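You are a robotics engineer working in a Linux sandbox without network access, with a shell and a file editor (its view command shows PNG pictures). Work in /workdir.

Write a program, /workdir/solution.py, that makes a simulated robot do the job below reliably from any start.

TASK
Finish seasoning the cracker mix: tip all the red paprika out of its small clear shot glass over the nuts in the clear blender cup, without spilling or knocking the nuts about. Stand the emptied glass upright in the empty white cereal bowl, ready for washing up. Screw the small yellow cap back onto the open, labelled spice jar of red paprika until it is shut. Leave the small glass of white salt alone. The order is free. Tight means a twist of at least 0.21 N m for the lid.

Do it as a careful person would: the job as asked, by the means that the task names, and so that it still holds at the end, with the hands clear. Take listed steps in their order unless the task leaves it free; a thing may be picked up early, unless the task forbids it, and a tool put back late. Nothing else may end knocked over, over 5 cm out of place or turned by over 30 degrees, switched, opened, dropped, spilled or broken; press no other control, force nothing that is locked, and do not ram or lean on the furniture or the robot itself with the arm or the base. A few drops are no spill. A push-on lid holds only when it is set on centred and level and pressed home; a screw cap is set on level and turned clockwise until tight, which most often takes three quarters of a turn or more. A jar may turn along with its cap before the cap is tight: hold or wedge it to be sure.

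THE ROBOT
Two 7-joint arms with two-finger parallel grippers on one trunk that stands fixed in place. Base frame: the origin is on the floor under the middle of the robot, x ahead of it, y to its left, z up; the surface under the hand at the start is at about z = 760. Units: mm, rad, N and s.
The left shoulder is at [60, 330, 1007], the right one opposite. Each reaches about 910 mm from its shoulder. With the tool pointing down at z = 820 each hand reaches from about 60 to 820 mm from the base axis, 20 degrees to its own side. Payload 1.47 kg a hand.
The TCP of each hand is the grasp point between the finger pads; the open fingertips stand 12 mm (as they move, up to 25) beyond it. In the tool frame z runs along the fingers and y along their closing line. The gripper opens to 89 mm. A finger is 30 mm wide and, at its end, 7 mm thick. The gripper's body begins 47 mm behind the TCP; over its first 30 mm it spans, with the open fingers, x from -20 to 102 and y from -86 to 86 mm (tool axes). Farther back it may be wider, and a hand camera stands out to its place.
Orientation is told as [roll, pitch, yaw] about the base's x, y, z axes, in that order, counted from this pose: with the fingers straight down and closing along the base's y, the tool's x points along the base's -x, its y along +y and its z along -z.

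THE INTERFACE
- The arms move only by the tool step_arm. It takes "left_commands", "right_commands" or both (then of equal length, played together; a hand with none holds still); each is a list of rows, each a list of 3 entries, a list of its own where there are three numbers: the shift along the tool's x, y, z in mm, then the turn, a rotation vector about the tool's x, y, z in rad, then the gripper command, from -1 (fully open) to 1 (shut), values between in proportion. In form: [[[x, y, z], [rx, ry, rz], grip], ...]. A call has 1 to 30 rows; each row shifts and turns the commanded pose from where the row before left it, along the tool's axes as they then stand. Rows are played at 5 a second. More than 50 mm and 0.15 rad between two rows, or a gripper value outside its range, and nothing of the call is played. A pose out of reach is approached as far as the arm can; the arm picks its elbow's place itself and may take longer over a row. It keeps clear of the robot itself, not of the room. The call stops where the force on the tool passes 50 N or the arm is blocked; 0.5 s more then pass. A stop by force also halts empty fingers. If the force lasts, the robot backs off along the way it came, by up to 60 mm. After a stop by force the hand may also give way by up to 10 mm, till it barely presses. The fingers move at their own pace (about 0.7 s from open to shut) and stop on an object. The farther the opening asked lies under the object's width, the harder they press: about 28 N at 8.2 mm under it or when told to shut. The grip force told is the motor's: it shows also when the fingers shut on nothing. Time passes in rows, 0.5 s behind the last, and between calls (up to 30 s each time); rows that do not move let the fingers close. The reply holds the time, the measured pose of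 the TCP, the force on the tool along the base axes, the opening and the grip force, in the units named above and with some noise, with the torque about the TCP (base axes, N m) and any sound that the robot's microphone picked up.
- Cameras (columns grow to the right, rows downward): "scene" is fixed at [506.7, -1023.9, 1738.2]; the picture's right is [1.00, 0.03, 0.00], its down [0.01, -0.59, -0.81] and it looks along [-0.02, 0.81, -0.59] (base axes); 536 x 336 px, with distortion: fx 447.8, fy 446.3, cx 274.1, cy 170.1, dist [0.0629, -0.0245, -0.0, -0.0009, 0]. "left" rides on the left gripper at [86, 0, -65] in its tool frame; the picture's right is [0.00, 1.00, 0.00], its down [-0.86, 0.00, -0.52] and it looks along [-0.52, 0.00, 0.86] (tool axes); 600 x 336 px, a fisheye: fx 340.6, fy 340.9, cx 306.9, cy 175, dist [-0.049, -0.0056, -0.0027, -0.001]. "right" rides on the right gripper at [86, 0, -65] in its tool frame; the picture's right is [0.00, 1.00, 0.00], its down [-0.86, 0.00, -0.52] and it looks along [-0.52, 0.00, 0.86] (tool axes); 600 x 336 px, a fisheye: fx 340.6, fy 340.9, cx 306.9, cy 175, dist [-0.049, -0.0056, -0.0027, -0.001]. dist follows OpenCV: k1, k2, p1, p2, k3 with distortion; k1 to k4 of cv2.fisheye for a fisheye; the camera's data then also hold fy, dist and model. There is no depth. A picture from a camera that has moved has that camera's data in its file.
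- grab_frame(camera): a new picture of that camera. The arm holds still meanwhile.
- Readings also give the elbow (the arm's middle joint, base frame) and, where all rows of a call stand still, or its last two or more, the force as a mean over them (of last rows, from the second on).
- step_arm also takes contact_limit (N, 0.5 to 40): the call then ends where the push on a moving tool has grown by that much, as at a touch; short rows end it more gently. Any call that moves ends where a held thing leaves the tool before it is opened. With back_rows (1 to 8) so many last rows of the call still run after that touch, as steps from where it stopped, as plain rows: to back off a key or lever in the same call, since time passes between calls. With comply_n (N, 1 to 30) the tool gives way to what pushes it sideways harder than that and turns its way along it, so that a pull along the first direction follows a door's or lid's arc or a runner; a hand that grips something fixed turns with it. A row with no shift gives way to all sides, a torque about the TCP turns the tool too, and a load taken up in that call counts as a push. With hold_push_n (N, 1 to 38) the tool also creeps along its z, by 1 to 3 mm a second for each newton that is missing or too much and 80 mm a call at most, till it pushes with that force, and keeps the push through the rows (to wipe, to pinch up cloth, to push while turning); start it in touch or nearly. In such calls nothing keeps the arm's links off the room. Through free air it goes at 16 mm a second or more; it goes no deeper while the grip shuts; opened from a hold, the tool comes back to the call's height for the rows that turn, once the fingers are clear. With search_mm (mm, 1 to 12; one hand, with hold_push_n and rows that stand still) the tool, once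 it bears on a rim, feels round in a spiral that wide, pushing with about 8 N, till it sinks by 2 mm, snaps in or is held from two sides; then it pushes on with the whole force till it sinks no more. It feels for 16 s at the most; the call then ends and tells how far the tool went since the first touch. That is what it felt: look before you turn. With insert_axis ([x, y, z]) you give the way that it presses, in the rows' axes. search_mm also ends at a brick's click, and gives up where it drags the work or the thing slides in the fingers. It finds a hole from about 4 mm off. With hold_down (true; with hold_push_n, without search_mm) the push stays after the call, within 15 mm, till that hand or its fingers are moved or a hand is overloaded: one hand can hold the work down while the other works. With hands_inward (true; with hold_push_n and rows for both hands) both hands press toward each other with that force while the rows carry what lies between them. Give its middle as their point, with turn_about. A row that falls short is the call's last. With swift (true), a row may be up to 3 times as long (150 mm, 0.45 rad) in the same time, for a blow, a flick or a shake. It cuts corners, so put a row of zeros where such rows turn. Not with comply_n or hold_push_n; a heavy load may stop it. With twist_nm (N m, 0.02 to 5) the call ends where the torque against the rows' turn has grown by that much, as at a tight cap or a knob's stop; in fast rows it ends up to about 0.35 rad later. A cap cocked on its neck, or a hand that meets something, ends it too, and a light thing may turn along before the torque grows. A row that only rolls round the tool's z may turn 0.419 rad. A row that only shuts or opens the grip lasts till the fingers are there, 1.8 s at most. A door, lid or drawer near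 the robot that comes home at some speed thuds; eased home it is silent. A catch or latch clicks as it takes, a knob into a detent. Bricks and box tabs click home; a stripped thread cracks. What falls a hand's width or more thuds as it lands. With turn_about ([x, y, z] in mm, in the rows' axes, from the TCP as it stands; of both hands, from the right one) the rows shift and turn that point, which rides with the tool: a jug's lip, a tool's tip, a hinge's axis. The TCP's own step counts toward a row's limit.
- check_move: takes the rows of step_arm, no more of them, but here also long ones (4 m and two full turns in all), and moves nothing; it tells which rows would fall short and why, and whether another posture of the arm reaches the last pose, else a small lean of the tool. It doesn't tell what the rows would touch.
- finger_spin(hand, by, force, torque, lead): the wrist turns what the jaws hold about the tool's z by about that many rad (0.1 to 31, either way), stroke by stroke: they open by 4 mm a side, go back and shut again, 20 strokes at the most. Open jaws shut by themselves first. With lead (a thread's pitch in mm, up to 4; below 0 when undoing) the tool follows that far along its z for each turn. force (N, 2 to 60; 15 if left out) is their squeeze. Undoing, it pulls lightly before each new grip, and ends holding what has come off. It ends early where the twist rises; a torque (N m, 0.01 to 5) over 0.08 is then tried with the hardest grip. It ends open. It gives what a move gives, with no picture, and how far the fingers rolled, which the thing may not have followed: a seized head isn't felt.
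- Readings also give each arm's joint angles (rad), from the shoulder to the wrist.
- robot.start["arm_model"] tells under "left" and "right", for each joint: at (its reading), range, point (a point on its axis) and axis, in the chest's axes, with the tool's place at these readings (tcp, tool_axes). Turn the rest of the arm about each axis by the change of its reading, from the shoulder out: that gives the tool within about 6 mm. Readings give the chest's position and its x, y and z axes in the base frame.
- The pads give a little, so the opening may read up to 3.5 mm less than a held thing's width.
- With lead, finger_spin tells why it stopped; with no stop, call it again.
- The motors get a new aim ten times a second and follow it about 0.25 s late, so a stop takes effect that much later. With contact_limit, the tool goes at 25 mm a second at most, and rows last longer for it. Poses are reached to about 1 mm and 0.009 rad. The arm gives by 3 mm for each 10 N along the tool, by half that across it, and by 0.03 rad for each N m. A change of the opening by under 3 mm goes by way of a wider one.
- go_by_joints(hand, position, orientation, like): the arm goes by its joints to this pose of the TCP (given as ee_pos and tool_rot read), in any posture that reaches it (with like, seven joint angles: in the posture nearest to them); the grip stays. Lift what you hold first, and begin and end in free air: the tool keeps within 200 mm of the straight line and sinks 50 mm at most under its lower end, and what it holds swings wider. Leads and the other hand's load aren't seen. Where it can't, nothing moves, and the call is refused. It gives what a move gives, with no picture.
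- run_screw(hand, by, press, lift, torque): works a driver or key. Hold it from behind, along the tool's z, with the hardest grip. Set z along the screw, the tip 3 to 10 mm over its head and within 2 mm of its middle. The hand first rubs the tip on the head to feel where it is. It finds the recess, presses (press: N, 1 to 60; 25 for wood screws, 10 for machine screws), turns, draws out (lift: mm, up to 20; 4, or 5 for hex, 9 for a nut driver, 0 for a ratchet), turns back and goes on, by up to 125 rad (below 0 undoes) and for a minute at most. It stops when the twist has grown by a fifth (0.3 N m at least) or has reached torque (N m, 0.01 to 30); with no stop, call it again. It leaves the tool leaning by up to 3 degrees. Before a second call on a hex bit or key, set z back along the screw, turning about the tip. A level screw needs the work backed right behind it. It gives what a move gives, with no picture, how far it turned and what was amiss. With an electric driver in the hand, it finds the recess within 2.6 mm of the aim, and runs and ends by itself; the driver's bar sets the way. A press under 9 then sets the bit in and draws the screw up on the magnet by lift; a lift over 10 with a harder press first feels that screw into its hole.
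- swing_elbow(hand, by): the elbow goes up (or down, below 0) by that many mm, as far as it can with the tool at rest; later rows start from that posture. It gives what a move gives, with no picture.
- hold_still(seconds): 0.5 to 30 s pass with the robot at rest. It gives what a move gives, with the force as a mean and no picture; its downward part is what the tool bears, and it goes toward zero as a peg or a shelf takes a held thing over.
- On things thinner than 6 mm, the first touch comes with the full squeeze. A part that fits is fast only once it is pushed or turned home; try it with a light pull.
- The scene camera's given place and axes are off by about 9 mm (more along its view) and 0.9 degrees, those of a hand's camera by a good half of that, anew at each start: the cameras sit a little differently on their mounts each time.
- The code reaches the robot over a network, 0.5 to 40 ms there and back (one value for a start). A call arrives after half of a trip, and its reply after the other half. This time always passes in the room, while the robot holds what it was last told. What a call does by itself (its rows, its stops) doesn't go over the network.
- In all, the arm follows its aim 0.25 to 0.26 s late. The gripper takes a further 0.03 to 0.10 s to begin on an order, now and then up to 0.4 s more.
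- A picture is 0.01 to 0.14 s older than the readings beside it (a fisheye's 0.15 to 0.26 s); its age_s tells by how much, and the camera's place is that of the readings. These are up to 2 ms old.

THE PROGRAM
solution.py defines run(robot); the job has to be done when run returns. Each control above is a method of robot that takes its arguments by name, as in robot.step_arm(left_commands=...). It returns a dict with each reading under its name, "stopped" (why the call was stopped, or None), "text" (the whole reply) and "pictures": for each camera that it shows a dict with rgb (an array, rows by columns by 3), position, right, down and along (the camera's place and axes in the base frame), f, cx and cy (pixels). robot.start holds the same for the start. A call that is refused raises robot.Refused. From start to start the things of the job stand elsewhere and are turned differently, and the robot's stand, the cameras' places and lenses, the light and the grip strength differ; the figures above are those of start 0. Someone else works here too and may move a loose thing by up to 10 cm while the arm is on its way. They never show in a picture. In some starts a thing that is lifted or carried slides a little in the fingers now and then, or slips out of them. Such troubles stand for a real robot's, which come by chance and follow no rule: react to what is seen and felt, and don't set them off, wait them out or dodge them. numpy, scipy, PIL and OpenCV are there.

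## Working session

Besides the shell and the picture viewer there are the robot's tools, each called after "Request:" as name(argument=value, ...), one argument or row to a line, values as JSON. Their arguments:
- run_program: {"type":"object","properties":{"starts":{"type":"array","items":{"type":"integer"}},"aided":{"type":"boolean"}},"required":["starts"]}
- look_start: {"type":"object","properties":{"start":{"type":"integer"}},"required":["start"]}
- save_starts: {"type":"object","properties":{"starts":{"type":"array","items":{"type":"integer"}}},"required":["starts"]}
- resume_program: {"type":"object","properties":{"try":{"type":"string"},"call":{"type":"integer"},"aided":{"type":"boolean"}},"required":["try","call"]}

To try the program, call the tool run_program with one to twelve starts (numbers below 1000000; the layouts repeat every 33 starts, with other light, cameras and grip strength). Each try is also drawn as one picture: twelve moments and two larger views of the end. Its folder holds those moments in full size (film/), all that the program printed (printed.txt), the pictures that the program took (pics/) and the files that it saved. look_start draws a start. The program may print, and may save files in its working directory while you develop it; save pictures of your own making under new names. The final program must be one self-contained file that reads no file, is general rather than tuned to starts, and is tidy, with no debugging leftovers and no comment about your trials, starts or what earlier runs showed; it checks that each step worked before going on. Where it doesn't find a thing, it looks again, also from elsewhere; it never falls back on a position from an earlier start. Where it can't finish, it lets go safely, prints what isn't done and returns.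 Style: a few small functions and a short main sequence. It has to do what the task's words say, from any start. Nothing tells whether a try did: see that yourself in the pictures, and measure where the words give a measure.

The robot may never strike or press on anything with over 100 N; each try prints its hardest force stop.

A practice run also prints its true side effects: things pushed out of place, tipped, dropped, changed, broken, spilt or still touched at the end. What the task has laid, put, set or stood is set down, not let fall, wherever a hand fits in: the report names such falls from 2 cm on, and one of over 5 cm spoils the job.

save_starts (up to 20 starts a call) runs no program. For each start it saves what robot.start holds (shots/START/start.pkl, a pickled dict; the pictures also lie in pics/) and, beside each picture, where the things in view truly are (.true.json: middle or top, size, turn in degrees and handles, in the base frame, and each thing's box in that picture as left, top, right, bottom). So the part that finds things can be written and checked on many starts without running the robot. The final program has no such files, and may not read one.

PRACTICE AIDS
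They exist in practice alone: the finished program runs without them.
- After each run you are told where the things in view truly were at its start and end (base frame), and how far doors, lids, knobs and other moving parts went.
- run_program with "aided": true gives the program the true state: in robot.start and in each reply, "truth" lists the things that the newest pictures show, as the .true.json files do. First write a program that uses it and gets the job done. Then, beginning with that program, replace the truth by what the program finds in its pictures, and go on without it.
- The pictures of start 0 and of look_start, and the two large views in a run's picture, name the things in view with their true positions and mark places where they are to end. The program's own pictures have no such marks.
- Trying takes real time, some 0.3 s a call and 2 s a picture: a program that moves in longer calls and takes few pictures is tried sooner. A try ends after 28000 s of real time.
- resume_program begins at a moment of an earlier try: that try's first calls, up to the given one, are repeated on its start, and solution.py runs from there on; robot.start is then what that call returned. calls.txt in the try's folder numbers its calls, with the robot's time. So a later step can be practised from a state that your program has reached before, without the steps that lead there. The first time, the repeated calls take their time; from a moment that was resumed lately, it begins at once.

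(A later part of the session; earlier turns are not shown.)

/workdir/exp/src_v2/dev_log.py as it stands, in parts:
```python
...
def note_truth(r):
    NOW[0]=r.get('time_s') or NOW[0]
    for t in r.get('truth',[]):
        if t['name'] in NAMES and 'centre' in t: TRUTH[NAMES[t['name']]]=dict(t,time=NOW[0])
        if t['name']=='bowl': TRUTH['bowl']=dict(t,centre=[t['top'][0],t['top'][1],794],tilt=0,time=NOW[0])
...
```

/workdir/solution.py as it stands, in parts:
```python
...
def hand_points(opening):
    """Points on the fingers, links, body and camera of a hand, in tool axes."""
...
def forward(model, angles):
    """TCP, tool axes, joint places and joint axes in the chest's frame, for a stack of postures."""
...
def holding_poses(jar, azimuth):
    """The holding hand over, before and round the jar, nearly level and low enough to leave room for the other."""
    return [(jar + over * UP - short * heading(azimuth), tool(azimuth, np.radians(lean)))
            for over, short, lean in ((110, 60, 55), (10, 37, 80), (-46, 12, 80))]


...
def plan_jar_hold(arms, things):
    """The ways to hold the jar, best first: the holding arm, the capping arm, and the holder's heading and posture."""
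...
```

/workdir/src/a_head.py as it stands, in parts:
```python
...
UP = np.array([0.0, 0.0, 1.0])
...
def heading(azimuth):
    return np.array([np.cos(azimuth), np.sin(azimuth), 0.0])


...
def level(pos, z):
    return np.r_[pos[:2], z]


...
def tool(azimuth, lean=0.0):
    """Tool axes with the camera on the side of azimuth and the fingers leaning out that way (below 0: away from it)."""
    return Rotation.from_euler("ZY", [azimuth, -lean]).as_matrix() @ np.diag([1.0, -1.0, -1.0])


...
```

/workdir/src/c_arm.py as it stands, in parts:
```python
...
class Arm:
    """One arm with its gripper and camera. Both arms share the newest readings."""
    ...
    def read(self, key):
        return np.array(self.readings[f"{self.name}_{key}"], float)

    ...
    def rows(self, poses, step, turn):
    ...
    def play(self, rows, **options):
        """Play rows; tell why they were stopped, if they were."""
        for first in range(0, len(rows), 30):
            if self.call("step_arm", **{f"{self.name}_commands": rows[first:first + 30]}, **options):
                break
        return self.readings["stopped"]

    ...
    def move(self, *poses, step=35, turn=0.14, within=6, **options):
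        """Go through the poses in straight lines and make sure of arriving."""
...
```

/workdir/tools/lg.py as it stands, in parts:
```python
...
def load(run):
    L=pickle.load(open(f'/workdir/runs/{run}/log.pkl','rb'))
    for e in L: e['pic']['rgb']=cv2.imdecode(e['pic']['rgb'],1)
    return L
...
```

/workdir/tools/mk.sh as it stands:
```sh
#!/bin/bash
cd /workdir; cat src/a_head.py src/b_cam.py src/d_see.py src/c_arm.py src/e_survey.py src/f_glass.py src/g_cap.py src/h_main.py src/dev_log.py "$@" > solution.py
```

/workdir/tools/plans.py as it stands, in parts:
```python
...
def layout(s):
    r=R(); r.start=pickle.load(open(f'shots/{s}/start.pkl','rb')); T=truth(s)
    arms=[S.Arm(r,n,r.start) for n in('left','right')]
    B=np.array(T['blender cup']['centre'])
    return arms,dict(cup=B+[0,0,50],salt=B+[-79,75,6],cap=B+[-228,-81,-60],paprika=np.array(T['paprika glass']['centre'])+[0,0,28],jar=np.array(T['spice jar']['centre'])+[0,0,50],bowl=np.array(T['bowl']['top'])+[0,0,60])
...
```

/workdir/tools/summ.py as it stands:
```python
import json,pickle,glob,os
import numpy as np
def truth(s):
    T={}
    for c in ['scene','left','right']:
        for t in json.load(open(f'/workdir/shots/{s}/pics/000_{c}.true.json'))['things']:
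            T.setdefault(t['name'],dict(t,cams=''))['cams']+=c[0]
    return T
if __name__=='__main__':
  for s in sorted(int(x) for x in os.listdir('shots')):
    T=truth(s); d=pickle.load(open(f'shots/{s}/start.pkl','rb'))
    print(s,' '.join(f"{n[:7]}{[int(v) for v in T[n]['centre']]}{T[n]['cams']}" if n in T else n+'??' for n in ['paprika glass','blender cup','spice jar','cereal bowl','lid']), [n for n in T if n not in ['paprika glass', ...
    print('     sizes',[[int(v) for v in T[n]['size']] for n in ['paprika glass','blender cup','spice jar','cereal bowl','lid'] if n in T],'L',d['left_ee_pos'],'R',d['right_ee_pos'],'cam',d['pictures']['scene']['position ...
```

Request:
run_program(
  starts=[165,154,8,25,30,11],
  aided=true,
)

```text
start 165: the program ran to its end; ended at 278 s after 190 calls; force stops 0; side effects: none; picture: runs/027_start165/film.png
truly, at the start (base frame, mm): paprika glass middle [894.0, 123.0, 788.0], turned -108.0 degrees; blender cup middle [748.0, 101.0, 838.0], turned -90.0 degrees; bowl top [387.0, -163.0, 768.0], turned -133.0 degrees; spice jar middle [333.0, 167.0, 810.0], turned -51.0 degrees; cereal bowl middle [387.0, -163.0, 794.0], turned -133.0 degrees; lid middle [520.0, 20.0, 769.0], turned -90.0 degrees
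truly, at the end (base frame, mm): paprika glass middle [390.0, -158.0, 796.0], turned -113.0 degrees; blender cup middle [748.0, 101.0, 838.0], turned -90.0 degrees; bowl top [387.0, -163.0, 768.0], turned -133.0 degrees; spice jar middle [335.0, 166.0, 810.0], turned -52.0 degrees; lid middle [335.0, 166.0, 855.0], turned 9.0 degrees; blender beater middle [660.0, 520.0, 788.0], turned to -0.0 degrees (shut 0.0, open 360.0)
truly, parts that move: blender beater turns from 0 (shut) to 360 (open) degrees: -0 at the start, -0 to -0 on the way, -0 at the end; blender switch turns from 0 (shut) to 60 (open) degrees: 0 at the start, 0 to 0 on the way, 0 at the end; pulse button slides from 0 (shut) to 3 (open) mm: -0 at the start, -0 to -0 on the way, -0 at the end
Done

start 154: the program ran to its end; ended at 285 s after 185 calls; force stops 0; side effects: none; picture: runs/027_start154/film.png
truly, at the start (base frame, mm): paprika glass middle [792.0, -41.0, 816.0], turned 144.0 degrees; blender cup middle [698.0, 101.0, 838.0], turned -90.0 degrees; bowl top [397.0, -123.0, 768.0], turned 177.0 degrees; spice jar middle [321.0, 356.0, 810.0], turned 63.0 degrees; salt glass middle [619.0, 176.0, 816.0], turned -90.0 degrees
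truly, at the end (base frame, mm): paprika glass middle [393.0, -121.0, 796.0], turned -141.0 degrees; blender cup middle [698.0, 101.0, 838.0], turned -90.0 degrees; bowl top [397.0, -123.0, 768.0], turned 177.0 degrees; spice jar middle [324.0, 358.0, 810.0], turned 62.0 degrees; lid middle [324.0, 358.0, 855.0], turned 49.0 degrees; blender beater middle [610.0, 520.0, 788.0], turned to -0.0 degrees (shut 0.0, open 360.0); black blender lid middle [610.0, 520.0, 783.0], turned -70.0 degrees
truly, parts that move: blender beater turns from 0 (shut) to 360 (open) degrees: -0 at the start, -0 to -0 on the way, -0 at the end; dehydrator heat dial turns from 0 (shut) to 300 (open) degrees: 0 at the start, 0 to 0 on the way, 0 at the end; blender switch turns from 0 (shut) to 60 (open) degrees: 0 at the start, 0 to 0 on the way, 0 at the end; pulse button slides from 0 (shut) to 3 (open) mm: -0 at the start, -0 to -0 on the way, -0 at the end
Done

start 8: the program ran to its end; ended at 278 s after 184 calls; force stops 0; side effects: none; picture: runs/027_start8/film.png
truly, at the start (base frame, mm): paprika glass middle [895.0, -47.0, 788.0], turned 76.0 degrees; blender cup middle [748.0, 51.0, 838.0], turned -90.0 degrees; bowl top [407.0, -284.0, 768.0], turned -49.0 degrees; spice jar middle [466.0, 330.0, 810.0], turned 170.0 degrees; dehydrator timer dial middle [879.0, -628.0, 975.0], turned to 0.0 degrees (shut 0.0, open 300.0)
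truly, at the end (base frame, mm): paprika glass middle [412.0, -282.0, 796.0], turned 126.0 degrees; blender cup middle [748.0, 51.0, 838.0], turned -90.0 degrees; bowl top [407.0, -284.0, 768.0], turned -49.0 degrees; spice jar middle [465.0, 329.0, 810.0], turned 168.0 degrees; lid middle [465.0, 329.0, 855.0], turned 49.0 degrees; cereal bowl middle [407.0, -284.0, 794.0], turned -49.0 degrees
truly, parts that move: dehydrator timer dial turns from 0 (shut) to 300 (open) degrees: 0 at the start, 0 to 0 on the way, 0 at the end; blender beater turns from 0 (shut) to 360 (open) degrees: -0 at the start, -0 to -0 on the way, -0 at the end; blender switch turns from 0 (shut) to 60 (open) degrees: 0 at the start, 0 to 0 on the way, 0 at the end; pulse button slides from 0 (shut) to 3 (open) mm: -0 at the start, -0 to -0 on the way, -0 at the end
Done

start 25: the program ran to its end; ended at 409 s after 257 calls; force stops 0; side effects: none; picture: runs/027_start25/film.png
truly, at the start (base frame, mm): paprika glass middle [793.0, 88.0, 788.0], turned 82.0 degrees; blender cup middle [648.0, 101.0, 838.0], turned -90.0 degrees; bowl top [278.0, -286.0, 768.0], turned -3.0 degrees; spice jar middle [238.0, 59.0, 810.0], turned -24.0 degrees; macadamia nut middle [618.0, 103.0, 867.0], turned 6.0 degrees; macadamia nut middle [624.0, 119.0, 865.0], turned 160.0 degrees; cereal bowl middle [278.0, -286.0, 794.0], turned -3.0 degrees; salt glass middle [569.0, 176.0, 816.0], turned -90.0 degrees; macadamia nut middle [636.0, 133.0, 861.0], turned 24.0 degrees; macadamia nut middle [641.0, 106.0, 860.0], turned 30.0 degrees; macadamia nut middle [638.0, 68.0, 862.0], turned 95.0 degrees; macadamia nut middle [653.0, 136.0, 864.0], turned 174.0 degrees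; lid middle [420.0, 20.0, 769.0], turned -90.0 degrees; macadamia nut middle [654.0, 64.0, 871.0], turned 177.0 degrees; macadamia nut middle [652.0, 84.0, 862.0], turned 25.0 degrees; macadamia nut middle [658.0, 117.0, 861.0], turned 39.0 degrees
truly, at the end (base frame, mm): paprika glass middle [278.0, -280.0, 796.0], turned 87.0 degrees; blender cup middle [648.0, 101.0, 838.0], turned -90.0 degrees; bowl top [278.0, -286.0, 768.0], turned -3.0 degrees; spice jar middle [238.0, 58.0, 810.0], turned -21.0 degrees; blender beater middle [560.0, 520.0, 788.0], turned to -0.0 degrees (shut 0.0, open 360.0); black blender lid middle [560.0, 520.0, 783.0], turned -70.0 degrees; cereal bowl middle [278.0, -286.0, 794.0], turned -3.0 degrees; wooden spatula middle [520.0, 790.0, 766.0], turned -82.0 degrees; sponge middle [525.0, -285.0, 776.0]
truly, parts that move: blender beater turns from 0 (shut) to 360 (open) degrees: -0 at the start, -0 to -0 on the way, -0 at the end; dehydrator heat dial turns from 0 (shut) to 300 (open) degrees: 0 at the start, 0 to 0 on the way, 0 at the end
[205] search [ 1.4 -2.1 24.2] 17.69799036718996 None
Trouble: the cap does not go over the neck
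[205] at ['close_jar:838', 'seat_cap:755'] ["left joints allow a turn about the tool's z of: [3.84, -3.84]", 'the left tool went since the first touch: [0.6, -0.4, -0.2]']
[272] missing {'paprika': 0.15}
Done

start 30: the program ran to its end; ended at 606 s after 363 calls; force stops 0; side effects: none; picture: runs/027_start30/film.png
truly, at the start (base frame, mm): paprika glass middle [785.0, -30.0, 816.0], turned 4.0 degrees; blender cup middle [698.0, 101.0, 838.0], turned -90.0 degrees; bowl top [389.0, -258.0, 768.0], turned 150.0 degrees; spice jar middle [342.0, -54.0, 810.0], turned -19.0 degrees; lid middle [470.0, 20.0, 769.0], turned -90.0 degrees; macadamia nut middle [668.0, 103.0, 867.0], turned 6.0 degrees; macadamia nut middle [674.0, 119.0, 865.0], turned 160.0 degrees; salt glass middle [619.0, 176.0, 816.0], turned -90.0 degrees; macadamia nut middle [686.0, 133.0, 861.0], turned 24.0 degrees; macadamia nut middle [691.0, 106.0, 860.0], turned 30.0 degrees; macadamia nut middle [704.0, 64.0, 871.0], turned 177.0 degrees; macadamia nut middle [703.0, 136.0, 864.0], turned 174.0 degrees; macadamia nut middle [702.0, 84.0, 862.0], turned 25.0 degrees; macadamia nut middle [708.0, 117.0, 861.0], turned 39.0 degrees
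truly, at the end (base frame, mm): paprika glass middle [390.0, -257.0, 796.0], turned -80.0 degrees; blender cup middle [698.0, 101.0, 838.0], turned -90.0 degrees; bowl top [389.0, -258.0, 768.0], turned 150.0 degrees; spice jar middle [345.0, -53.0, 810.0], turned -16.0 degrees; cereal bowl middle [389.0, -258.0, 794.0], turned 150.0 degrees; blender beater middle [610.0, 520.0, 788.0], turned to -0.0 degrees (shut 0.0, open 360.0); black blender lid middle [610.0, 520.0, 783.0], turned -70.0 degrees
truly, parts that move: blender beater turns from 0 (shut) to 360 (open) degrees: -0 at the start, -0 to -0 on the way, -0 at the end; dehydrator heat dial turns from 0 (shut) to 300 (open) degrees: 0 at the start, 0 to 0 on the way, 0 at the end
[205] search [ 1.   1.1 25.2] 17.590279122065454 None
Trouble: the cap does not go over the neck
[205] at ['close_jar:838', 'seat_cap:755'] ["right joints allow a turn about the tool's z of: [3.142, -3.142]", 'the right tool went since the first touch: [0.3, -0.8, -0.1]']
[272] missing {'paprika': 0.18}
[332] search [ 1.7 -1.1 25.2] 17.800731598790776 None
Trouble: the cap does not go over the neck
[332] at ['close_jar:838', 'seat_cap:755'] ["right joints allow a turn about the tool's z of: [3.142, -2.967]", 'the right tool went since the first touch: [0.8, 0.1, -0.1]']
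[401] missing {'paprika': 0.16}
[463] search [ 1.5  0.6 24.7] 17.649577747734497 None
Trouble: the cap does not go over the neck
[463] at ['close_jar:838', 'seat_cap:755'] ["right joints allow a turn about the tool's z of: [3.142, -2.967]", 'the right tool went since the first touch: [0.0, -0.1, -0.2]']
[532] missing {'paprika': 0.15}
[590] search [ 3.   1.1 25.2] 17.875233903062053 None
Trouble: the cap does not go over the neck
[590] at ['close_jar:838', 'seat_cap:755'] ["right joints allow a turn about the tool's z of: [3.142, -2.967]", 'the right tool went since the first touch: [0.3, 0.0, -0.1]']
Not done: screw the cap tight

start 11: the program ran to its end; ended at 677 s after 427 calls; force stops 0; side effects: none; picture: runs/027_start11/film.png
truly, at the start (base frame, mm): paprika glass middle [719.0, 285.0, 816.0], turned 102.0 degrees; blender cup middle [648.0, 151.0, 838.0], turned -90.0 degrees; bowl top [315.0, -261.0, 768.0], turned 19.0 degrees; spice jar middle [257.0, 224.0, 810.0], turned -121.0 degrees; salt glass middle [569.0, 226.0, 816.0], turned -90.0 degrees; macadamia nut middle [653.0, 186.0, 864.0], turned 174.0 degrees; macadamia nut middle [641.0, 156.0, 860.0], turned 30.0 degrees; macadamia nut middle [658.0, 167.0, 861.0], turned 39.0 degrees; macadamia nut middle [638.0, 118.0, 862.0], turned 95.0 degrees; macadamia nut middle [652.0, 134.0, 862.0], turned 25.0 degrees; macadamia nut middle [672.0, 181.0, 861.0], turned -33.0 degrees; macadamia nut middle [671.0, 157.0, 868.0], turned -2.0 degrees; macadamia nut middle [654.0, 114.0, 871.0], turned 177.0 degrees; macadamia nut middle [672.0, 140.0, 868.0], turned -2.0 degrees
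truly, at the end (base frame, mm): paprika glass middle [317.0, -262.0, 796.0], turned 66.0 degrees; blender cup middle [648.0, 151.0, 838.0], turned -90.0 degrees; bowl top [315.0, -261.0, 768.0], turned 19.0 degrees; spice jar middle [258.0, 220.0, 810.0], turned -121.0 degrees; salt glass middle [569.0, 226.0, 816.0], turned -90.0 degrees; lid middle [258.0, 220.0, 855.0], turned 18.0 degrees; macadamia nut middle [653.0, 186.0, 864.0], turned 174.0 degrees; macadamia nut middle [641.0, 156.0, 860.0], turned 29.0 degrees; macadamia nut middle [672.0, 181.0, 861.0], turned -33.0 degrees; macadamia nut middle [671.0, 157.0, 868.0], turned -2.0 degrees; macadamia nut middle [653.0, 134.0, 862.0], turned 26.0 degrees; macadamia nut middle [672.0, 140.0, 868.0], turned -2.0 degrees; macadamia nut middle [654.0, 114.0, 871.0], turned 178.0 degrees; blender beater middle [560.0, 570.0, 788.0], turned to -0.0 degrees (shut 0.0, open 360.0); black blender lid middle [560.0, 570.0, 783.0], turned -70.0 degrees; bamboo chopping board middle [644.0, 159.0, 774.0], turned -90.0 degrees
truly, parts that move: blender beater turns from 0 (shut) to 360 (open) degrees: -0 at the start, -0 to -0 on the way, -0 at the end; dehydrator heat dial turns from 0 (shut) to 300 (open) degrees: 0 at the start, 0 to 0 on the way, 0 at the end; dehydrator door turns from 0 (shut) to 125 (open) degrees: 0 at the start, 0 to 0 on the way, 0 at the end; blender switch turns from 0 (shut) to 60 (open) degrees: 0 at the start, 0 to 0 on the way, 0 at the end; pulse button slides from 0 (shut) to 3 (open) mm: -0 at the start, -0 to -0 on the way, -0 at the end
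[211] search [ 0.8 -2.4 24.9] 17.132005038207126 None
Trouble: the cap does not go over the neck
[211] at ['close_jar:838', 'seat_cap:755'] ["left joints allow a turn about the tool's z of: [4.189, -4.014]", 'the left tool went since the first touch: [-0.2, 0.1, 0.0]', 'head pan, tilt: [0.15, 0.967]']
[278] missing {'paprika': 0.18}
[339] search [ 3.2 -2.  25.3] 17.25704003062026 None
Trouble: the cap does not go over the neck
[339] at ['close_jar:838', 'seat_cap:755'] ["left joints allow a turn about the tool's z of: [4.189, -4.014]", 'the left tool went since the first touch: [0.8, -0.4, 0.0]', 'head pan, tilt: [0.15, 0.967]']
[406] missing {'paprika': 0.16}
[467] search [ 0.4  0.6 24.4] 17.138590161677257 None
Trouble: the cap does not go over the neck
[467] at ['close_jar:838', 'seat_cap:755'] ["left joints allow a turn about the tool's z of: [4.189, -4.014]", 'the left tool went since the first touch: [0.1, 0.8, 0.0]', 'head pan, tilt: [0.15, 0.967]']
[537] missing {'paprika': 0.17}
Done
```

```bash
cd /workdir && for s in 165 154 8 25 30 11; do echo == $s; grep -h "locate jar\|held cap\|touch\b\|\] touch" runs/027_start$s/full.txt | grep -v "at \[" | cut -c1-130; done; grep -n "" runs/027_start30/full.txt | sed -n 30,52p | cut -c1-150
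```

```text
== 165
[169] #25 held cap centre [ 0.71  0.   17.27] lean 0 true [ 0.28  0.19 16.4 ] tilt 0 tool 0
[174] #26 locate jar ['sight', 'seat_cap'] score 0.34 shift 1.6 err [ 0. -1.]
[176] #27 locate jar ['sight', 'seat_cap'] score 0.36 shift 1.0 err [0. 0.]
[178] #28 held cap centre [ 0.38  0.   17.93] lean 0 true [ 0.92  0.38 16.8 ] tilt 0 tool 0
[184] touch [ 0.6  0.2 14.1] 5.168068779636542
[252] #33 held cap centre [ 1.92  0.   17.66] lean -2 true [ 1.48 -0.02 17.3 ] tilt 0 tool 0
== 154
[176] #25 held cap centre [ 0.6  0.  16.4] lean 0 true [ 0.25 -0.15 16.5 ] tilt 0 tool 0
[181] #26 locate jar ['sight', 'seat_cap'] score 0.42 shift 0.7 err [ 1.  -1.5]
[183] #27 locate jar ['sight', 'seat_cap'] score 0.40 shift 1.0 err [ 1.  -0.5]
[186] #28 held cap centre [-0.1   0.   17.06] lean -2 true [ 0.18  0.23 16.9 ] tilt 1 tool 0
[191] touch [ 1.   0.4 14. ] 5.935825345534681
[257] #33 held cap centre [ 0.01  0.   17.83] lean -1 true [ 0.43 -0.23 16.8 ] tilt 0 tool 0
== 8
[174] #25 held cap centre [-2.16  0.   22.64] lean 16 true [-2.62 -0.09 21.7 ] tilt 19 tool 0
[179] #26 locate jar ['sight', 'seat_cap'] score 0.40 shift 2.9 err [-0.5 -1.5]
[181] #27 locate jar ['sight', 'seat_cap'] score 0.36 shift 0.7 err [ 0. -1.]
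[183] #28 held cap centre [-2.12  0.   21.96] lean 17 true [-2.28 -0.18 21.39] tilt 19 tool 0
[189] touch [-3.9 -0.2 19.2] 6.5926877207708685
[254] #33 held cap centre [-0.52  0.   17.67] lean -1 true [-0.14  0.26 17.5 ] tilt 0 tool 0
== 25
[174] #25 held cap centre [ 0.08  0.   15.5 ] lean 0 true [-0.71  0.37 15.9 ] tilt 0 tool 0
[178] #26 locate jar ['sight', 'seat_cap'] score 0.39 shift 2.5 err [0.5 1. ]
[180] #27 locate jar ['sight', 'seat_cap'] score 0.37 shift 1.4 err [-0.5  0. ]
[182] #28 held cap centre [-0.44  0.   15.5 ] lean -1 true [-0.68 -0.   15.8 ] tilt 0 tool 0
[187] touch [ 0.3 -1.6 24.5] 17.998331262310103
[299] #43 held cap centre [-0.41  0.   16.77] lean 0 true [-0.39  0.36 15.9 ] tilt 0 tool 0
[303] #44 locate jar ['sight', 'seat_cap'] score 0.38 shift 3.5 err [0.  0.5]
[305] #45 locate jar ['sight', 'seat_cap'] score 0.37 shift 1.1 err [-1.  0.]
[307] #46 held cap centre [-0.08  0.   16.77] lean 0 true [ 0.06  0.03 15.8 ] tilt 1 tool 0
[314] touch [ 0.9 -0.6 13.7] 5.934142361060822
[382] #51 held cap centre [ 1.15  0.   17.83] lean -1 true [ 0.7  -0.12 17.6 ] tilt 0 tool 0
== 30
[174] #25 held cap centre [-0.49  0.   16.59] lean -3 true [-0.74  0.14 16.6 ] tilt 0 tool 0
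[178] #26 locate jar ['sight', 'seat_cap'] score 0.44 shift 2.5 err [ 0.  -1.5]
[181] #27 locate jar ['sight', 'seat_cap'] score 0.40 shift 0.5 err [ 0.5 -1.5]
[183] #28 held cap centre [-0.49  0.   16.59] lean -3 true [-0.6   0.05 15.9 ] tilt 1 tool 0
[188] touch [ 0.5  0.9 25.4] 17.802011013799756
[302] #43 held cap centre [ 0.98  0.   16.39] lean -3 true [ 1.2  -0.23 15.89] tilt 0 tool 0
[307] #44 locate jar ['sight', 'seat_cap'] score 0.45 shift 2.1 err [ 1. -2.]
[309] #45 locate jar ['sight', 'seat_cap'] score 0.38 shift 1.0 err [ 1. -1.]
[311] #46 held cap centre [ 0.83  0.   16.39] lean -2 true [ 1.07  0.09 16.8 ] tilt 1 tool 0
[315] touch [ 0.4 -2.2 25.5] 18.097633856967263
[432] #61 held cap centre [ 0.18  0.   16.06] lean -3 true [ 0.05 -0.22 15.6 ] tilt 0 tool 0
[436] #62 locate jar ['sight', 'seat_cap'] score 0.45 shift 1.6 err [ 0.  -1.5]
[439] #63 locate jar ['sight', 'seat_cap'] score 0.41 shift 0.7 err [ 0.5 -1. ]
[441] #64 held cap centre [ 0.52  0.   16.04] lean -3 true [ 0.81  0.3  15.6 ] tilt 0 tool 0
[446] touch [ 0.9  0.2 24.6] 17.549092608789692
[559] #79 held cap centre [-0.24  0.   16.29] lean -3 true [-0.28  0.06 16.4 ] tilt 0 tool 0
[564] #80 locate jar ['sight', 'seat_cap'] score 0.44 shift 0.7 err [-0.5 -1. ]
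[566] #81 locate jar ['sight', 'seat_cap'] score 0.39 shift 0.7 err [ 0.  -0.5]
[568] #82 held cap centre [-0.57  0.   16.31] lean -3 true [-0.33 -0.32 15.7 ] tilt 0 tool 0
[573] touch [ 2.6  0.  25.3] 17.983283472957282
== 11
[179] #25 held cap centre [-0.57  0.   16.76] lean 0 true [-0.06  0.42 16.2 ] tilt 0 tool 0
[185] #26 locate jar ['sight', 'seat_cap'] score 0.40 shift 2.5 err [-1. -2.]
[186] #27 locate jar ['sight', 'seat_cap'] score 0.37 shift 1.0 err [-1. -1.]
[188] #28 held cap centre [-0.9   0.   16.76] lean 0 true [-0.15 -0.46 16.  ] tilt 1 tool 0
[194] touch [ 0.8 -2.4 25. ] 17.23296433875646
[308] #43 held cap centre [-1.3  0.  17.7] lean 1 true [ 0.17  0.06 16.4 ] tilt 0 tool 0
[313] #44 locate jar ['sight', 'seat_cap'] score 0.42 shift 0.7 err [-1.  -1.5]
[315] #45 locate jar ['sight', 'seat_cap'] score 0.38 shift 0.7 err [-1.5 -1. ]
[317] #46 held cap centre [-0.8   0.   17.04] lean -0 true [ 0.04 -0.14 16.1 ] tilt 0 tool 0
[322] touch [ 2.4 -1.2 25.4] 17.355662006803072
[436] #61 held cap centre [ 0.22  0.   17.1 ] lean 0 true [ 0.37  0.09 15.7 ] tilt 0 tool 0
[441] #62 locate jar ['sight', 'seat_cap'] score 0.41 shift 1.6 err [-1.  -1.5]
[442] #63 locate jar ['sight', 'seat_cap'] score 0.37 shift 0.5 err [-1. -1.]
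[444] #64 held cap centre [ 0.37  0.   16.26] lean 0 true [ 0.86  0.11 15.8 ] tilt 0 tool 0
[450] touch [-0.9  0.1 24.5] 17.23590636174538
[565] #79 held cap centre [-1.33  0.   16.9 ] lean 1 true [ 0.32 -0.24 15.5 ] tilt 0 tool 0
[569] #80 locate jar ['sight', 'seat_cap'] score 0.42 shift 1.6 err [-2. -2.]
[572] #81 locate jar ['sight', 'seat_cap'] score 0.38 shift 1.0 err [-2. -1.]
[574] #82 held cap centre [-0.91  0.   11.9 ] lean 1 true [-0.43 -0.01 11.  ] tilt 1 tool 1
[581] touch [0.9 0.2 3.6] 0.6952800691307175
[651] #87 held cap centre [ 1.11  0.   17.66] lean -2 true [ 1.48 -0.19 17.6 ] tilt 0 tool 0
30:[143]    . tool 47 w 40.7 f 27.2 true [-15.2   -0.5   19.78] tilt 8
31:[147]    . tool 47 w 40.7 f 27.8 true [-14.34   0.08  19.98] tilt 8
32:[147] set down [-0.2  0.6  3.7]
33:[148]    . tool 47 w 56.9 f 0.1 true [-18.9   -0.25  18.  ] tilt 0
34:[152] #22 locate salt ['stand_in_bowl', 'season'] score 0.57 shift 0.7 err [ 0.5 -1. ]
35:[161] #23 locate cap ['sight', 'pick_cap'] score 0.56 shift 0.7 err [ 0.5 -0.5]
36:[165] #24 locate cap ['sight', 'pick_cap'] score 0.55 shift 0.5 err [ 0.5 -1. ]
37:[173]    . tool 0 w 38.7 f 28.0 true [-0.5   0.05 16.2 ] tilt 0
38:[174] #25 held cap centre [-0.49  0.   16.59] lean -3 true [-0.74  0.14 16.6 ] tilt 0 tool 0
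39:[176]    . tool 1 w 38.7 f 27.5 true [-0.4  -0.22 16.7 ] tilt 1
40:[177]    . tool 0 w 38.7 f 27.8 true [-0.33 -0.16 16.6 ] tilt 1
41:[178] #26 locate jar ['sight', 'seat_cap'] score 0.44 shift 2.5 err [ 0.  -1.5]
42:[179]    . tool 0 w 38.7 f 27.2 true [-0.57  0.06 16.8 ] tilt 0
43:[180]    . tool 0 w 38.7 f 27.5 true [ 0.17 -0.03 16.6 ] tilt 1
44:[181] #27 locate jar ['sight', 'seat_cap'] score 0.40 shift 0.5 err [ 0.5 -1.5]
45:[182]    . tool 0 w 38.7 f 27.3 true [-0.39 -0.03 16.  ] tilt 1
46:[183] #28 held cap centre [-0.49  0.   16.59] lean -3 true [-0.6   0.05 15.9 ] tilt 1 tool 0
47:[184]    . tool 0 w 38.7 f 28.0 true [-0.85 -0.02 16.9 ] tilt 1
48:[185]    . tool 0 w 38.7 f 28.0 true [-0.35  0.47 16.3 ] tilt 0
49:[186]    . tool 0 w 38.7 f 28.0 true [-0.07  0.2  16.3 ] tilt 1
50:[188]    . tool 0 w 38.7 f 27.8 true [-0.25  0.27 16.4 ] tilt 1
51:[188] touch [ 0.5  0.9 25.4] 17.802011013799756
52:[205]    . tool 1 w 38.7 f 27.6 true [-0.95  0.08 16.19] tilt 1
```

```bash
cd /workdir && for d in runs/0{16,17,18,19,20,21,22,24,25,26}*; do [ -f $d/full.txt ] && echo $d $(grep -h "\] touch\|\] search" $d/full.txt | cut -c1-70 | tr '\n' ' '); done | cut -c1-190
```

```text
runs/020_start132 [284] touch [ 0.6 0.85 14.8 ] 6.969240795596875
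runs/020_start136 [388] touch [ 0.6 0.6 24.2] 5.633757194986288
runs/020_start144 [206] touch [-3.05 1.85 25.9 ] 16.88245437271462 [211] search [-0.95 1.15 14.5 ] 5.477403210871671 stopped in row 5 (l
runs/020_start145 [204] touch [ 1.05 0.5 25.7 ] 16.87990378808081 [209] search [ 0.75 1.8 14.3 ] 5.493904046047078 stopped in row 5 (l
runs/020_start147 [200] touch [ 1.45 1.15 14.4 ] 5.735396831027174
runs/020_start149 [204] touch [ 0.9 0.65 18.8 ] 6.485897647389379
runs/020_start150 [210] touch [ 1.75 -0.8 26.2 ] 17.985907448673515 [217] search [-0.55 0.9 14.7 ] 6.4807961929737985 stopped in row 5 (
runs/020_start151 [206] touch [ 1.35 -0.1 25.2 ] 18.051556812949457 [210] search [ 2.45 0.8 13.5 ] 6.351174105200926 stopped in row 5 (l
runs/020_start153 [204] touch [-0.25 0.3 14.2 ] 5.731564779396422
runs/020_start154 [198] touch [ 0.75 -0.1 36.3 ] 18.96857005313109 [204] search [-2.55 1.6 24.5 ] 7.168097893769982 stopped in row 5 (l
runs/020_start155 [203] touch [ 1.55 -1.35 26. ] 17.780278206748562 [208] search [ 0.25 -0.05 14.4 ] 6.182615961893362 stopped in row 5 (l
runs/020_start158 [206] touch [ 0.4 -0.35 20.1 ] 17.06757033616975 [211] search [1.8 1.35 8.7 ] 5.67477411119512 stopped in row 5 (left
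runs/022_start165 [202] touch [ 1.55 0.9 22.2 ] 17.197747354446165 [206] search [ 0.75 1.5 10.9 ] 5.892678522887309 stopped in row 5 (l
runs/022_start166 [203] touch [ 0.65 -1. 25.6 ] 17.300087314212306 [209] search [-1.65 -1.4 14. ] 5.701236017577116 stopped in row 5 (l
runs/022_start168 [218] touch [ 0.75 0.35 15. ] 5.084757678552137
runs/022_start169 [204] touch [-0.15 1.05 13.4 ] 5.61631847109868
runs/022_start170 [209] touch [ 0.5 1.2 26.3] 19.02120973030651 [215] search [-2.6 2.7 14.8] 7.517765406425724 stopped in row 5 (left
runs/022_start171 [208] touch [-0.45 0.55 23.9 ] 5.519623230334901
runs/022_start192 [211] touch [-0.2 0.1 11.9] 6.349377564147403
runs/022_start193 [207] touch [ 0.65 -0.05 14.3 ] 5.998476167321428
runs/022_start194 [203] touch [-0.7 -0.25 32.4 ] 14.814414264292168 [220] search [ 0.5 -2.05 20.8 ] 3.220538180094991 None
runs/022_start195 [201] touch [ 2.8 0.95 18.9 ] 15.77714308441739 [207] search [-0.3 1.05 7.7 ] 4.577118135282149 stopped in row 5 (r
runs/022_start196 [206] touch [-1.15 1.95 13.6 ] 5.828339311637933
runs/022_start197 [299] touch [ 0. -0.3 14.5] 7.267173686188357
runs/024_start206 [207] touch [ 1.05 -1. 22.9 ] 18.913793174953753 [214] search [-1.05 1.8 11.4 ] 7.413053096831277 stopped in row 5 (l
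runs/024_start210 [280] touch [-0.8 -0.6 27. ] 18.598314449085365 [285] search [ 0. 1.2 15.3] 6.897754329345958 stopped in row 5 (left
runs/026_start115 [207] touch [-1.45 1.25 4. ] 7.720262876568199
runs/026_start136 [200] touch [ 0.25 0.45 11.9 ] 12.144048440486927 [217] search [0.25 2.05 0.3 ] 0.5424597136100147 None
runs/026_start154
runs/026_start165 [279] touch [ 1.3 0.3 25.7] 18.16184057702526 [296] search [ 1.1 -1.4 25.5] 17.95298838037354 None [420] touch [ 0.25 0.25 26.5 ] 16.980478656779724 [437] search [-0.05 -0.
runs/026_start171 [205] touch [ 1.45 -1.15 22.8 ] 17.522150201182626 [211] search [-0.35 1.05 11.6 ] 6.308661638163358 stopped in row 5 (l
runs/026_start197 [213] touch [ 0.55 -0.1 16.1 ] 7.166757054859772
runs/026_start206 [205] touch [ 0.55 0.4 22.1 ] 18.615795797022884 [211] search [-1.55 2.1 10.6 ] 7.119961928941507 stopped in row 5 (l
runs/026_start210 [208] touch [-0.5 0.9 15.4] 5.836387055487194
```

```bash
cd /workdir && cp -r src exp/src_seatfirst && sed -n 1,30p tools/plans.py && cat > /tmp/p.py <<'E'
import sys; sys.path[:0]=['/workdir','/workdir/tools']
import solution as S, numpy as np
from plans import layout
from multiprocessing import Pool
def one(s):
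    arms,th=layout(s); o=[]
    for h,c,az,ang in S.plan_jar_hold(arms,th)[:5]:
        pos,rot=S.holding_poses(th['jar'],az)[2]
        pts=pos+S.hand_points(43)@rot.T
        pl=S.forward(h.model,ang[None])[2][0]+h.chest
        fa=np.linspace(pl[3],pl[4],8)
        d=min(np.hypot(*(pts-th['cap'])[:,:2].T).min(),np.hypot(*(fa-th['cap'])[:,:2].T).min()-55)
        o.append(f"{h.name[0]}{np.degrees(az):.0f}:{d:.0f}")
    return s,th['jar'][:2],th['cap'][:2],o
for r in Pool(2).map(one,range(33)): print(*r)
E
python3 /tmp/p.py
```

```text
import sys; sys.path[:0]=['/workdir','/workdir/tools']
import solution as S, pickle, numpy as np, time
from summ import truth
np.set_printoptions(suppress=True,linewidth=200)
class R: pass
def layout(s):
    r=R(); r.start=pickle.load(open(f'shots/{s}/start.pkl','rb')); T=truth(s)
    arms=[S.Arm(r,n,r.start) for n in('left','right')]
    B=np.array(T['blender cup']['centre'])
    return arms,dict(cup=B+[0,0,50],salt=B+[-79,75,6],cap=B+[-228,-81,-60],paprika=np.array(T['paprika glass']['centre'])+[0,0,28],jar=np.array(T['spice jar']['centre'])+[0,0,50],bowl=np.array(T['bowl']['top'])+[0,0,60])
if __name__=='__main__':
  for s in range(33):
    arms,th=layout(s)
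    t=time.time()
    try:
        a,az,lean,off=S.plan_glass_grip(arms,th); pos=th['paprika']+off; rot=S.tool(az,lean)
        o=f"{a.name[0]} az {np.degrees(az):4.0f} lean {np.degrees(lean):.0f} slack {a.slack(pos,rot):4.0f} gap {a.room([(pos,rot),(pos+S.hover(rot),rot)],57,th,789,['paprika']):3.0f}"
    except S.Trouble as e: o=str(e)
    P=S.plan_jar_hold(arms,th)
    if P:
        h,c,az,q=P[0]; f,l=S.stroke(c,th['jar'],az); pl=S.forward(h.model,q[None])[2][0]+h.chest
        o+=f" | jar {th['jar'][:2]} {h.name[0]} az {np.degrees(az):4.0f} s {f-l:.1f} q {q.round(1)} E{pl[3].round()} W{pl[4].round()} n{len(P)}"
    print(s,o,round(time.time()-t,1))
0 [333. 167.] [520.  20.] ['r0:211', 'r10:209', 'r20:207', 'r30:205', 'r40:195']
1 [495. 187.] [470.  70.] ['r0:57', 'r10:43', 'r20:32', 'r110:11', 'r30:23']
2 [315. 142.] [470. -30.] ['r0:202', 'r10:201', 'r20:199', 'r110:37', 'r30:189']
3 [300.  71.] [470. -30.] ['r0:173', 'r10:170', 'r20:168', 'r70:126', 'r110:75']
4 [487. 257.] [520. -30.] ['r10:222', 'r100:-3', 'r90:12', 'r20:211', 'r0:235']
5 [300. 328.] [470.  20.] ['r110:74', 'r40:257', 'r100:87', 'r30:287', 'r90:125']
6 [409. 233.] [470. -30.] ['r110:-29', 'r10:212', 'r100:2', 'r20:200', 'r90:11']
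7 [421.  73.] [420. -30.] ['r0:65', 'r10:50', 'r20:34', 'l-110:85', 'l-100:89']
8 [466. 330.] [520. -30.] ['r90:86', 'r20:277', 'r30:241', 'r100:66', 'r110:41']
9 [306. -19.] [470.  20.] ['l-0:152', 'r0:152', 'l-10:147', 'l-110:76', 'l-100:85']
10 [361. -20.] [470.  20.] ['l-0:97', 'l-110:21', 'l-100:31', 'r0:97', 'l-90:43']
11 [257. 224.] [420.  70.] ['r20:193', 'r10:194', 'r30:189', 'r40:174', 'r110:51']
12 [452. 139.] [420.  20.] ['r110:18', 'r0:55', 'r100:1', 'r10:42', 'r90:0']
13 [362. 190.] [420. -30.] ['r10:175', 'r110:-33', 'r0:189', 'r100:1', 'r20:161']
14 [286.  -2.] [470. -30.] ['l-0:172', 'r0:172', 'l-10:174', 'r10:167', 'l-110:115']
15 [414. 186.] [470.  20.] ['r0:142', 'r110:2', 'r10:133', 'r100:2', 'r20:118']
16 [459. 268.] [520. -30.] ['r100:24', 'r10:243', 'r110:1', 'r20:232', 'r90:27']
17 [415. 250.] [520.  20.] ['r10:213', 'r110:3', 'r100:13', 'r20:198', 'r30:185']
18 [325. 258.] [520.  20.] ['r20:272', 'r110:54', 'r30:257', 'r100:101', 'r40:244']
19 [311.  39.] [470. -30.] ['r0:152', 'r10:148', 'l-0:152', 'r70:113', 'r20:145']
20 [281. 117.] [470.  20.] ['r0:189', 'r10:186', 'r20:183', 'r30:182', 'r40:180']
21 [396. 114.] [470.  20.] ['r0:90', 'r10:89', 'r20:86', 'r110:4', 'l-110:89']
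22 [321. 356.] [470.  20.] ['r110:85', 'r100:92', 'r40:256', 'r90:117', 'r50:225']
23 [379. 285.] [520.  20.] ['r110:22', 'r20:248', 'r100:44', 'r30:235', 'r90:91']
24 [410.  52.] [470. -30.] ['r0:72', 'l-110:71', 'r10:71', 'l-100:73', 'r20:68']
25 [238.  59.] [420.  20.] ['r30:158', 'r20:161', 'l-0:170', 'r70:141', 'r40:156']
26 [334.  43.] [520.  20.] ['r0:174', 'r10:169', 'r70:150', 'r20:165', 'l-0:174']
27 [382. 221.] [470.  20.] ['r110:3', 'r10:180', 'r20:165', 'r30:152', 'r100:2']
28 [430. 126.] [470.  20.] ['r110:1', 'r0:81', 'r100:1', 'r10:79', 'r90:1']
29 [342.   6.] [470.  20.] ['r0:116', 'l-0:116', 'l-110:46', 'l-100:58', 'l-10:111']
30 [342. -54.] [470.  20.] ['l-0:124', 'l-10:121', 'l-110:42', 'l-70:82', 'l-20:118']
31 [399. 318.] [470. -30.] ['r100:67', 'r110:39', 'r30:229', 'r90:77', 'r20:274']
32 [371.  81.] [470. -30.] ['r0:120', 'r110:4', 'r100:25', 'r10:118', 'r20:116']
```

```bash
cd /workdir && ls exp | head -40; grep -n "" runs/027_start30/calls.txt | sed -n 92,116p | cut -c1-60; grep -n "" runs/027_start11/calls.txt | sed -n 100,120p | cut -c1-60; python3 - <<'E'
import sys; sys.path.insert(0,'tools'); import lg
for r in ('027_start30','027_start11'):
    L=lg.load(r); e=L[28]; print(e['hand'],e['time'],repr(e['mount']),L[27]['place'],e['top'],e['lean'],e['pos'])
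E
```

```text
deep.py
dev_keep.py
e1.py
e10.py
e2.py
e3.py
e4.py
e5.py
e6.py
e7.py
e8.py
e9.py
final_v1.py
fits.pkl
guide.py
held.pkl
probe.py
src_seatfirst
src_v2
util.py
92:92 150.8 s step_arm
93:93 151.8 s hold_still
94:94 151.8 s grab_frame
95:95 154.9 s go_by_joints
96:96 157.0 s step_arm
97:97 160.1 s go_by_joints
98:98 161.2 s hold_still
99:99 161.2 s grab_frame
100:100 163.5 s step_arm
101:101 164.2 s step_arm
102:102 165.3 s hold_still
103:103 165.3 s grab_frame
104:104 168.0 s step_arm
105:105 168.8 s step_arm
106:106 170.5 s step_arm
107:107 173.0 s step_arm
108:108 174.0 s hold_still
109:109 174.1 s grab_frame
110:110 176.5 s step_arm
111:111 177.2 s step_arm
112:112 178.2 s hold_still
113:113 178.3 s grab_frame
114:114 179.1 s step_arm
115:115 179.8 s step_arm
116:116 180.8 s hold_still
100:100 168.4 s step_arm
101:101 169.5 s hold_still
102:102 169.5 s grab_frame
103:103 172.2 s step_arm
104:104 173.6 s step_arm
105:105 174.4 s step_arm
106:106 175.5 s step_arm
107:107 178.0 s step_arm
108:108 179.0 s hold_still
109:109 179.0 s grab_frame
110:110 182.2 s step_arm
111:111 182.9 s step_arm
112:112 183.7 s step_arm
113:113 184.7 s hold_still
114:114 184.7 s grab_frame
115:115 185.5 s step_arm
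116:116 186.5 s hold_still
117:117 186.5 s grab_frame
118:118 187.5 s step_arm
119:119 188.5 s hold_still
120:120 188.6 s grab_frame
right 182.9 array([ 4.1937777 ,  2.06217714, -1.48257238, -4.06650607, -1.74400349,
       -3.22367663]) [342.5 -55.5 860. ] [-0.93637609  0.          7.59988074] -0.050000000000000044 [341.4 -56.5 913.9]
left 188.5 array([ 0.51340346,  1.28570757,  4.38987441, -3.68895461, -2.85250918,
        1.93595344]) [256. 223. 860.] [-0.56775026  0.          7.76359049] 0.0 [255.9 223.5 914. ]
```

```bash
cd /workdir && cat > exp/e11.py <<'E'

def run(robot):
    readings=dict(robot.start); note_truth(robot.start)
    import io
    name='right' if readings['right_grip_width']<42 and readings['right_ee_pos'][2]<950 else 'left'
    arm=Arm(robot,name,readings) if 'arm_model' in robot.start else None
    arm.command=1; arm.load=None
    jar={'right':np.array([342.5,-55.5,860.]),'left':np.array([256,223,860.])}[name]
    arm.top=np.array([-0.9 if name=='right' else -0.6,0,7.6]); rot=tool(np.arctan2(arm.rot[1,0],arm.rot[0,0]))
    for count in range(22):
        spot=jar+0.7*count**0.5*heading(2.4*count)
        arm.move((spot+22.5*UP-rot@arm.top,rot),step=15,within=0.5)
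        a=arm.pos+arm.rot@arm.top-jar
        arm.play(arm.rows([(level(arm.pos,arm.pos[2]-22),arm.rot)],1.5,0.1),contact_limit=3)
        b=arm.pos+arm.rot@arm.top-jar
        print(count,(spot-jar)[:2].round(1),a.round(1),b.round(1),'IN' if b[2]<13 else '',arm.read('force'),arm.read('torque'),round(readings['time_s']))
        arm.move((level(arm.pos,jar[2]+30),arm.rot),step=15)
E
bash tools/mk.sh exp/e11.py
```

```text
(no output)
```

Request:
resume_program(
  try="027_start30",
  call=119,
)

```text
start 30: the program ran to its end; ended at 314 s after 102 calls; force stops 0; side effects: spice jar/cap is still touched; picture: runs/028_start30/film.png
truly, at the start (base frame, mm): paprika glass middle [785.0, -30.0, 816.0], turned 4.0 degrees; blender cup middle [698.0, 101.0, 838.0], turned -90.0 degrees; bowl top [389.0, -258.0, 768.0], turned 150.0 degrees; spice jar middle [342.0, -54.0, 810.0], turned -19.0 degrees; lid middle [470.0, 20.0, 769.0], turned -90.0 degrees; macadamia nut middle [668.0, 103.0, 867.0], turned 6.0 degrees; macadamia nut middle [674.0, 119.0, 865.0], turned 160.0 degrees; salt glass middle [619.0, 176.0, 816.0], turned -90.0 degrees; macadamia nut middle [686.0, 133.0, 861.0], turned 24.0 degrees; macadamia nut middle [691.0, 106.0, 860.0], turned 30.0 degrees; macadamia nut middle [704.0, 64.0, 871.0], turned 177.0 degrees; macadamia nut middle [703.0, 136.0, 864.0], turned 174.0 degrees; macadamia nut middle [702.0, 84.0, 862.0], turned 25.0 degrees; macadamia nut middle [708.0, 117.0, 861.0], turned 39.0 degrees
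truly, at the end (base frame, mm): paprika glass middle [390.0, -257.0, 796.0], turned -80.0 degrees; blender cup middle [698.0, 101.0, 838.0], turned -90.0 degrees; bowl top [389.0, -258.0, 768.0], turned 150.0 degrees; spice jar middle [347.0, -56.0, 826.0], turned -19.0 degrees; lid middle [346.0, -56.0, 873.0], turned -86.0 degrees; cereal bowl middle [389.0, -258.0, 794.0], turned 150.0 degrees; teaspoon middle [647.0, -4.0, 795.0], turned 36.0 degrees; sponge middle [575.0, -285.0, 776.0]; macadamia nut middle [668.0, 104.0, 866.0], turned 6.0 degrees; salt glass middle [619.0, 176.0, 816.0], turned -90.0 degrees; macadamia nut middle [674.0, 120.0, 865.0], turned 162.0 degrees; macadamia nut middle [704.0, 64.0, 871.0], turned 178.0 degrees; macadamia nut middle [691.0, 106.0, 860.0], turned 29.0 degrees; macadamia nut middle [703.0, 83.0, 862.0], turned 31.0 degrees; macadamia nut middle [686.0, 132.0, 860.0], turned 24.0 degrees; macadamia nut middle [724.0, 69.0, 870.0], turned 41.0 degrees
truly, parts that move: blender beater turns from 0 (shut) to 360 (open) degrees: -0 at the start, -0 to -0 on the way, -0 at the end; dehydrator heat dial turns from 0 (shut) to 300 (open) degrees: 0 at the start, 0 to 0 on the way, 0 at the end
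0 [0. 0.] [-0.7 -0.4 22.8] [-0.5  0.2 18. ]  [-0.6 -0.1  0.4] [0.   0.   0.01] 187
1 [-0.5  0.5] [-0.6  0.1 21.4] [-1.1  1.4  6.4] IN [ 0.  -0.2  0.4] [-0.04  0.03  0.02] 193
2 [ 0.1 -1. ] [ 1.3 -0.9 21.9] [ 1.4 -0.9  6.5] IN [ 0.  -0.3 -0.1] [-0.03  0.01  0.  ] 199
3 [0.7 1. ] [ 0.6  1.1 22.2] [0.4 0.3 6.4] IN [-0.3  0.7  0.3] [0.   0.03 0.  ] 206
4 [-1.4 -0.2] [-1.7  0.4 23.3] [-1.8  0.2  6.4] IN [ 0.8 -0.4 -0.6] [-0.02  0.02  0.02] 213
5 [ 1.3 -0.8] [ 0.4 -1.1 21.9] [ 1.3 -0.5  6.6] IN [ 0.2 -0.8 -0.2] [-0.06 -0.01  0.  ] 219
6 [-0.4  1.7] [ 0.6  1.3 22.8] [0.  2.3 6.5] IN [0.2 0.1 0.2] [ 0.    0.05 -0.02] 225
7 [-0.9 -1.6] [-1.7 -1.6 22.3] [-0.7 -2.2  6.5] IN [-0.2  0.8 -0.3] [-0.01  0.02  0.  ] 232
8 [1.9 0.7] [ 1.5  0.7 22.4] [ 0.7 -1.   6.4] IN [ 0.   0.  -0.2] [ 0.03 -0.05  0.01] 236
9 [-1.9  0.8] [-1.6  0.4 23.3] [-1.9  0.5  6.6] IN [-0.8 -0.8  0.1] [ 0.01  0.01 -0.03] 243
10 [ 0.9 -2. ] [ 1.1 -1.9 22.7] [ 0.1 -2.3  6.4] IN [0.4 0.4 1.1] [0.   0.   0.01] 247
11 [0.7 2.2] [ 1.1  1.7 23.4] [1.6 1.4 6.3] IN [ 0.  -0.9  0.6] [-0.04  0.02 -0.01] 254
12 [-2.1 -1.2] [-3.4 -1.7 22.5] [-2.6 -1.7  6.2] IN [-1.1 -0.4 -0.7] [0.   0.   0.01] 260
13 [ 2.5 -0.5] [ 2.1 -0.4 22.5] [ 0.7 -0.1  6.5] IN [ 0.3 -0.2  0.4] [-0.01  0.    0.  ] 265
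14 [-1.5  2.1] [-1.2  2.1 23. ] [-1.   2.1  6.5] IN [-0.5  0.  -0.9] [-0.02  0.    0.04] 271
15 [-0.3 -2.7] [-0.4 -3.  22.7] [ 0.1 -2.1  6.6] IN [0.1 0.3 0.4] [ 0.02  0.05 -0.01] 277
16 [2.1 1.8] [ 2.7  1.6 22.5] [2.4 1.4 6.5] IN [-0.4 -0.4  0.7] [ 0.03 -0.02  0.  ] 283
17 [-2.9  0.1] [-2.1  0.4 22.3] [-1.5  0.4  6.6] IN [ 0.4 -0.7 -0.1] [-0.03  0.04 -0.01] 289
18 [ 2.1 -2.1] [ 2.1 -2.1 22.2] [ 2.4 -2.4  6.4] IN [-1.   0.2 -0.1] [-0.01  0.03  0.01] 295
19 [-0.1  3. ] [-1.4  3.  23.1] [-0.8  3.1  6.3] IN [ 0.3 -0.1  1.1] [-0.03  0.    0.02] 301
20 [-2.  -2.4] [-2.2 -2.8 23.3] [-3.2 -2.   6.5] IN [-0.7  0.2  0.4] [ 0.   -0.05  0.01] 307
21 [3.2 0.4] [ 3.2 -0.6 22.9] [ 3.1 -0.5  6.4] IN [-0.3  0.1 -0.4] [-0.02  0.06  0.04] 314
```

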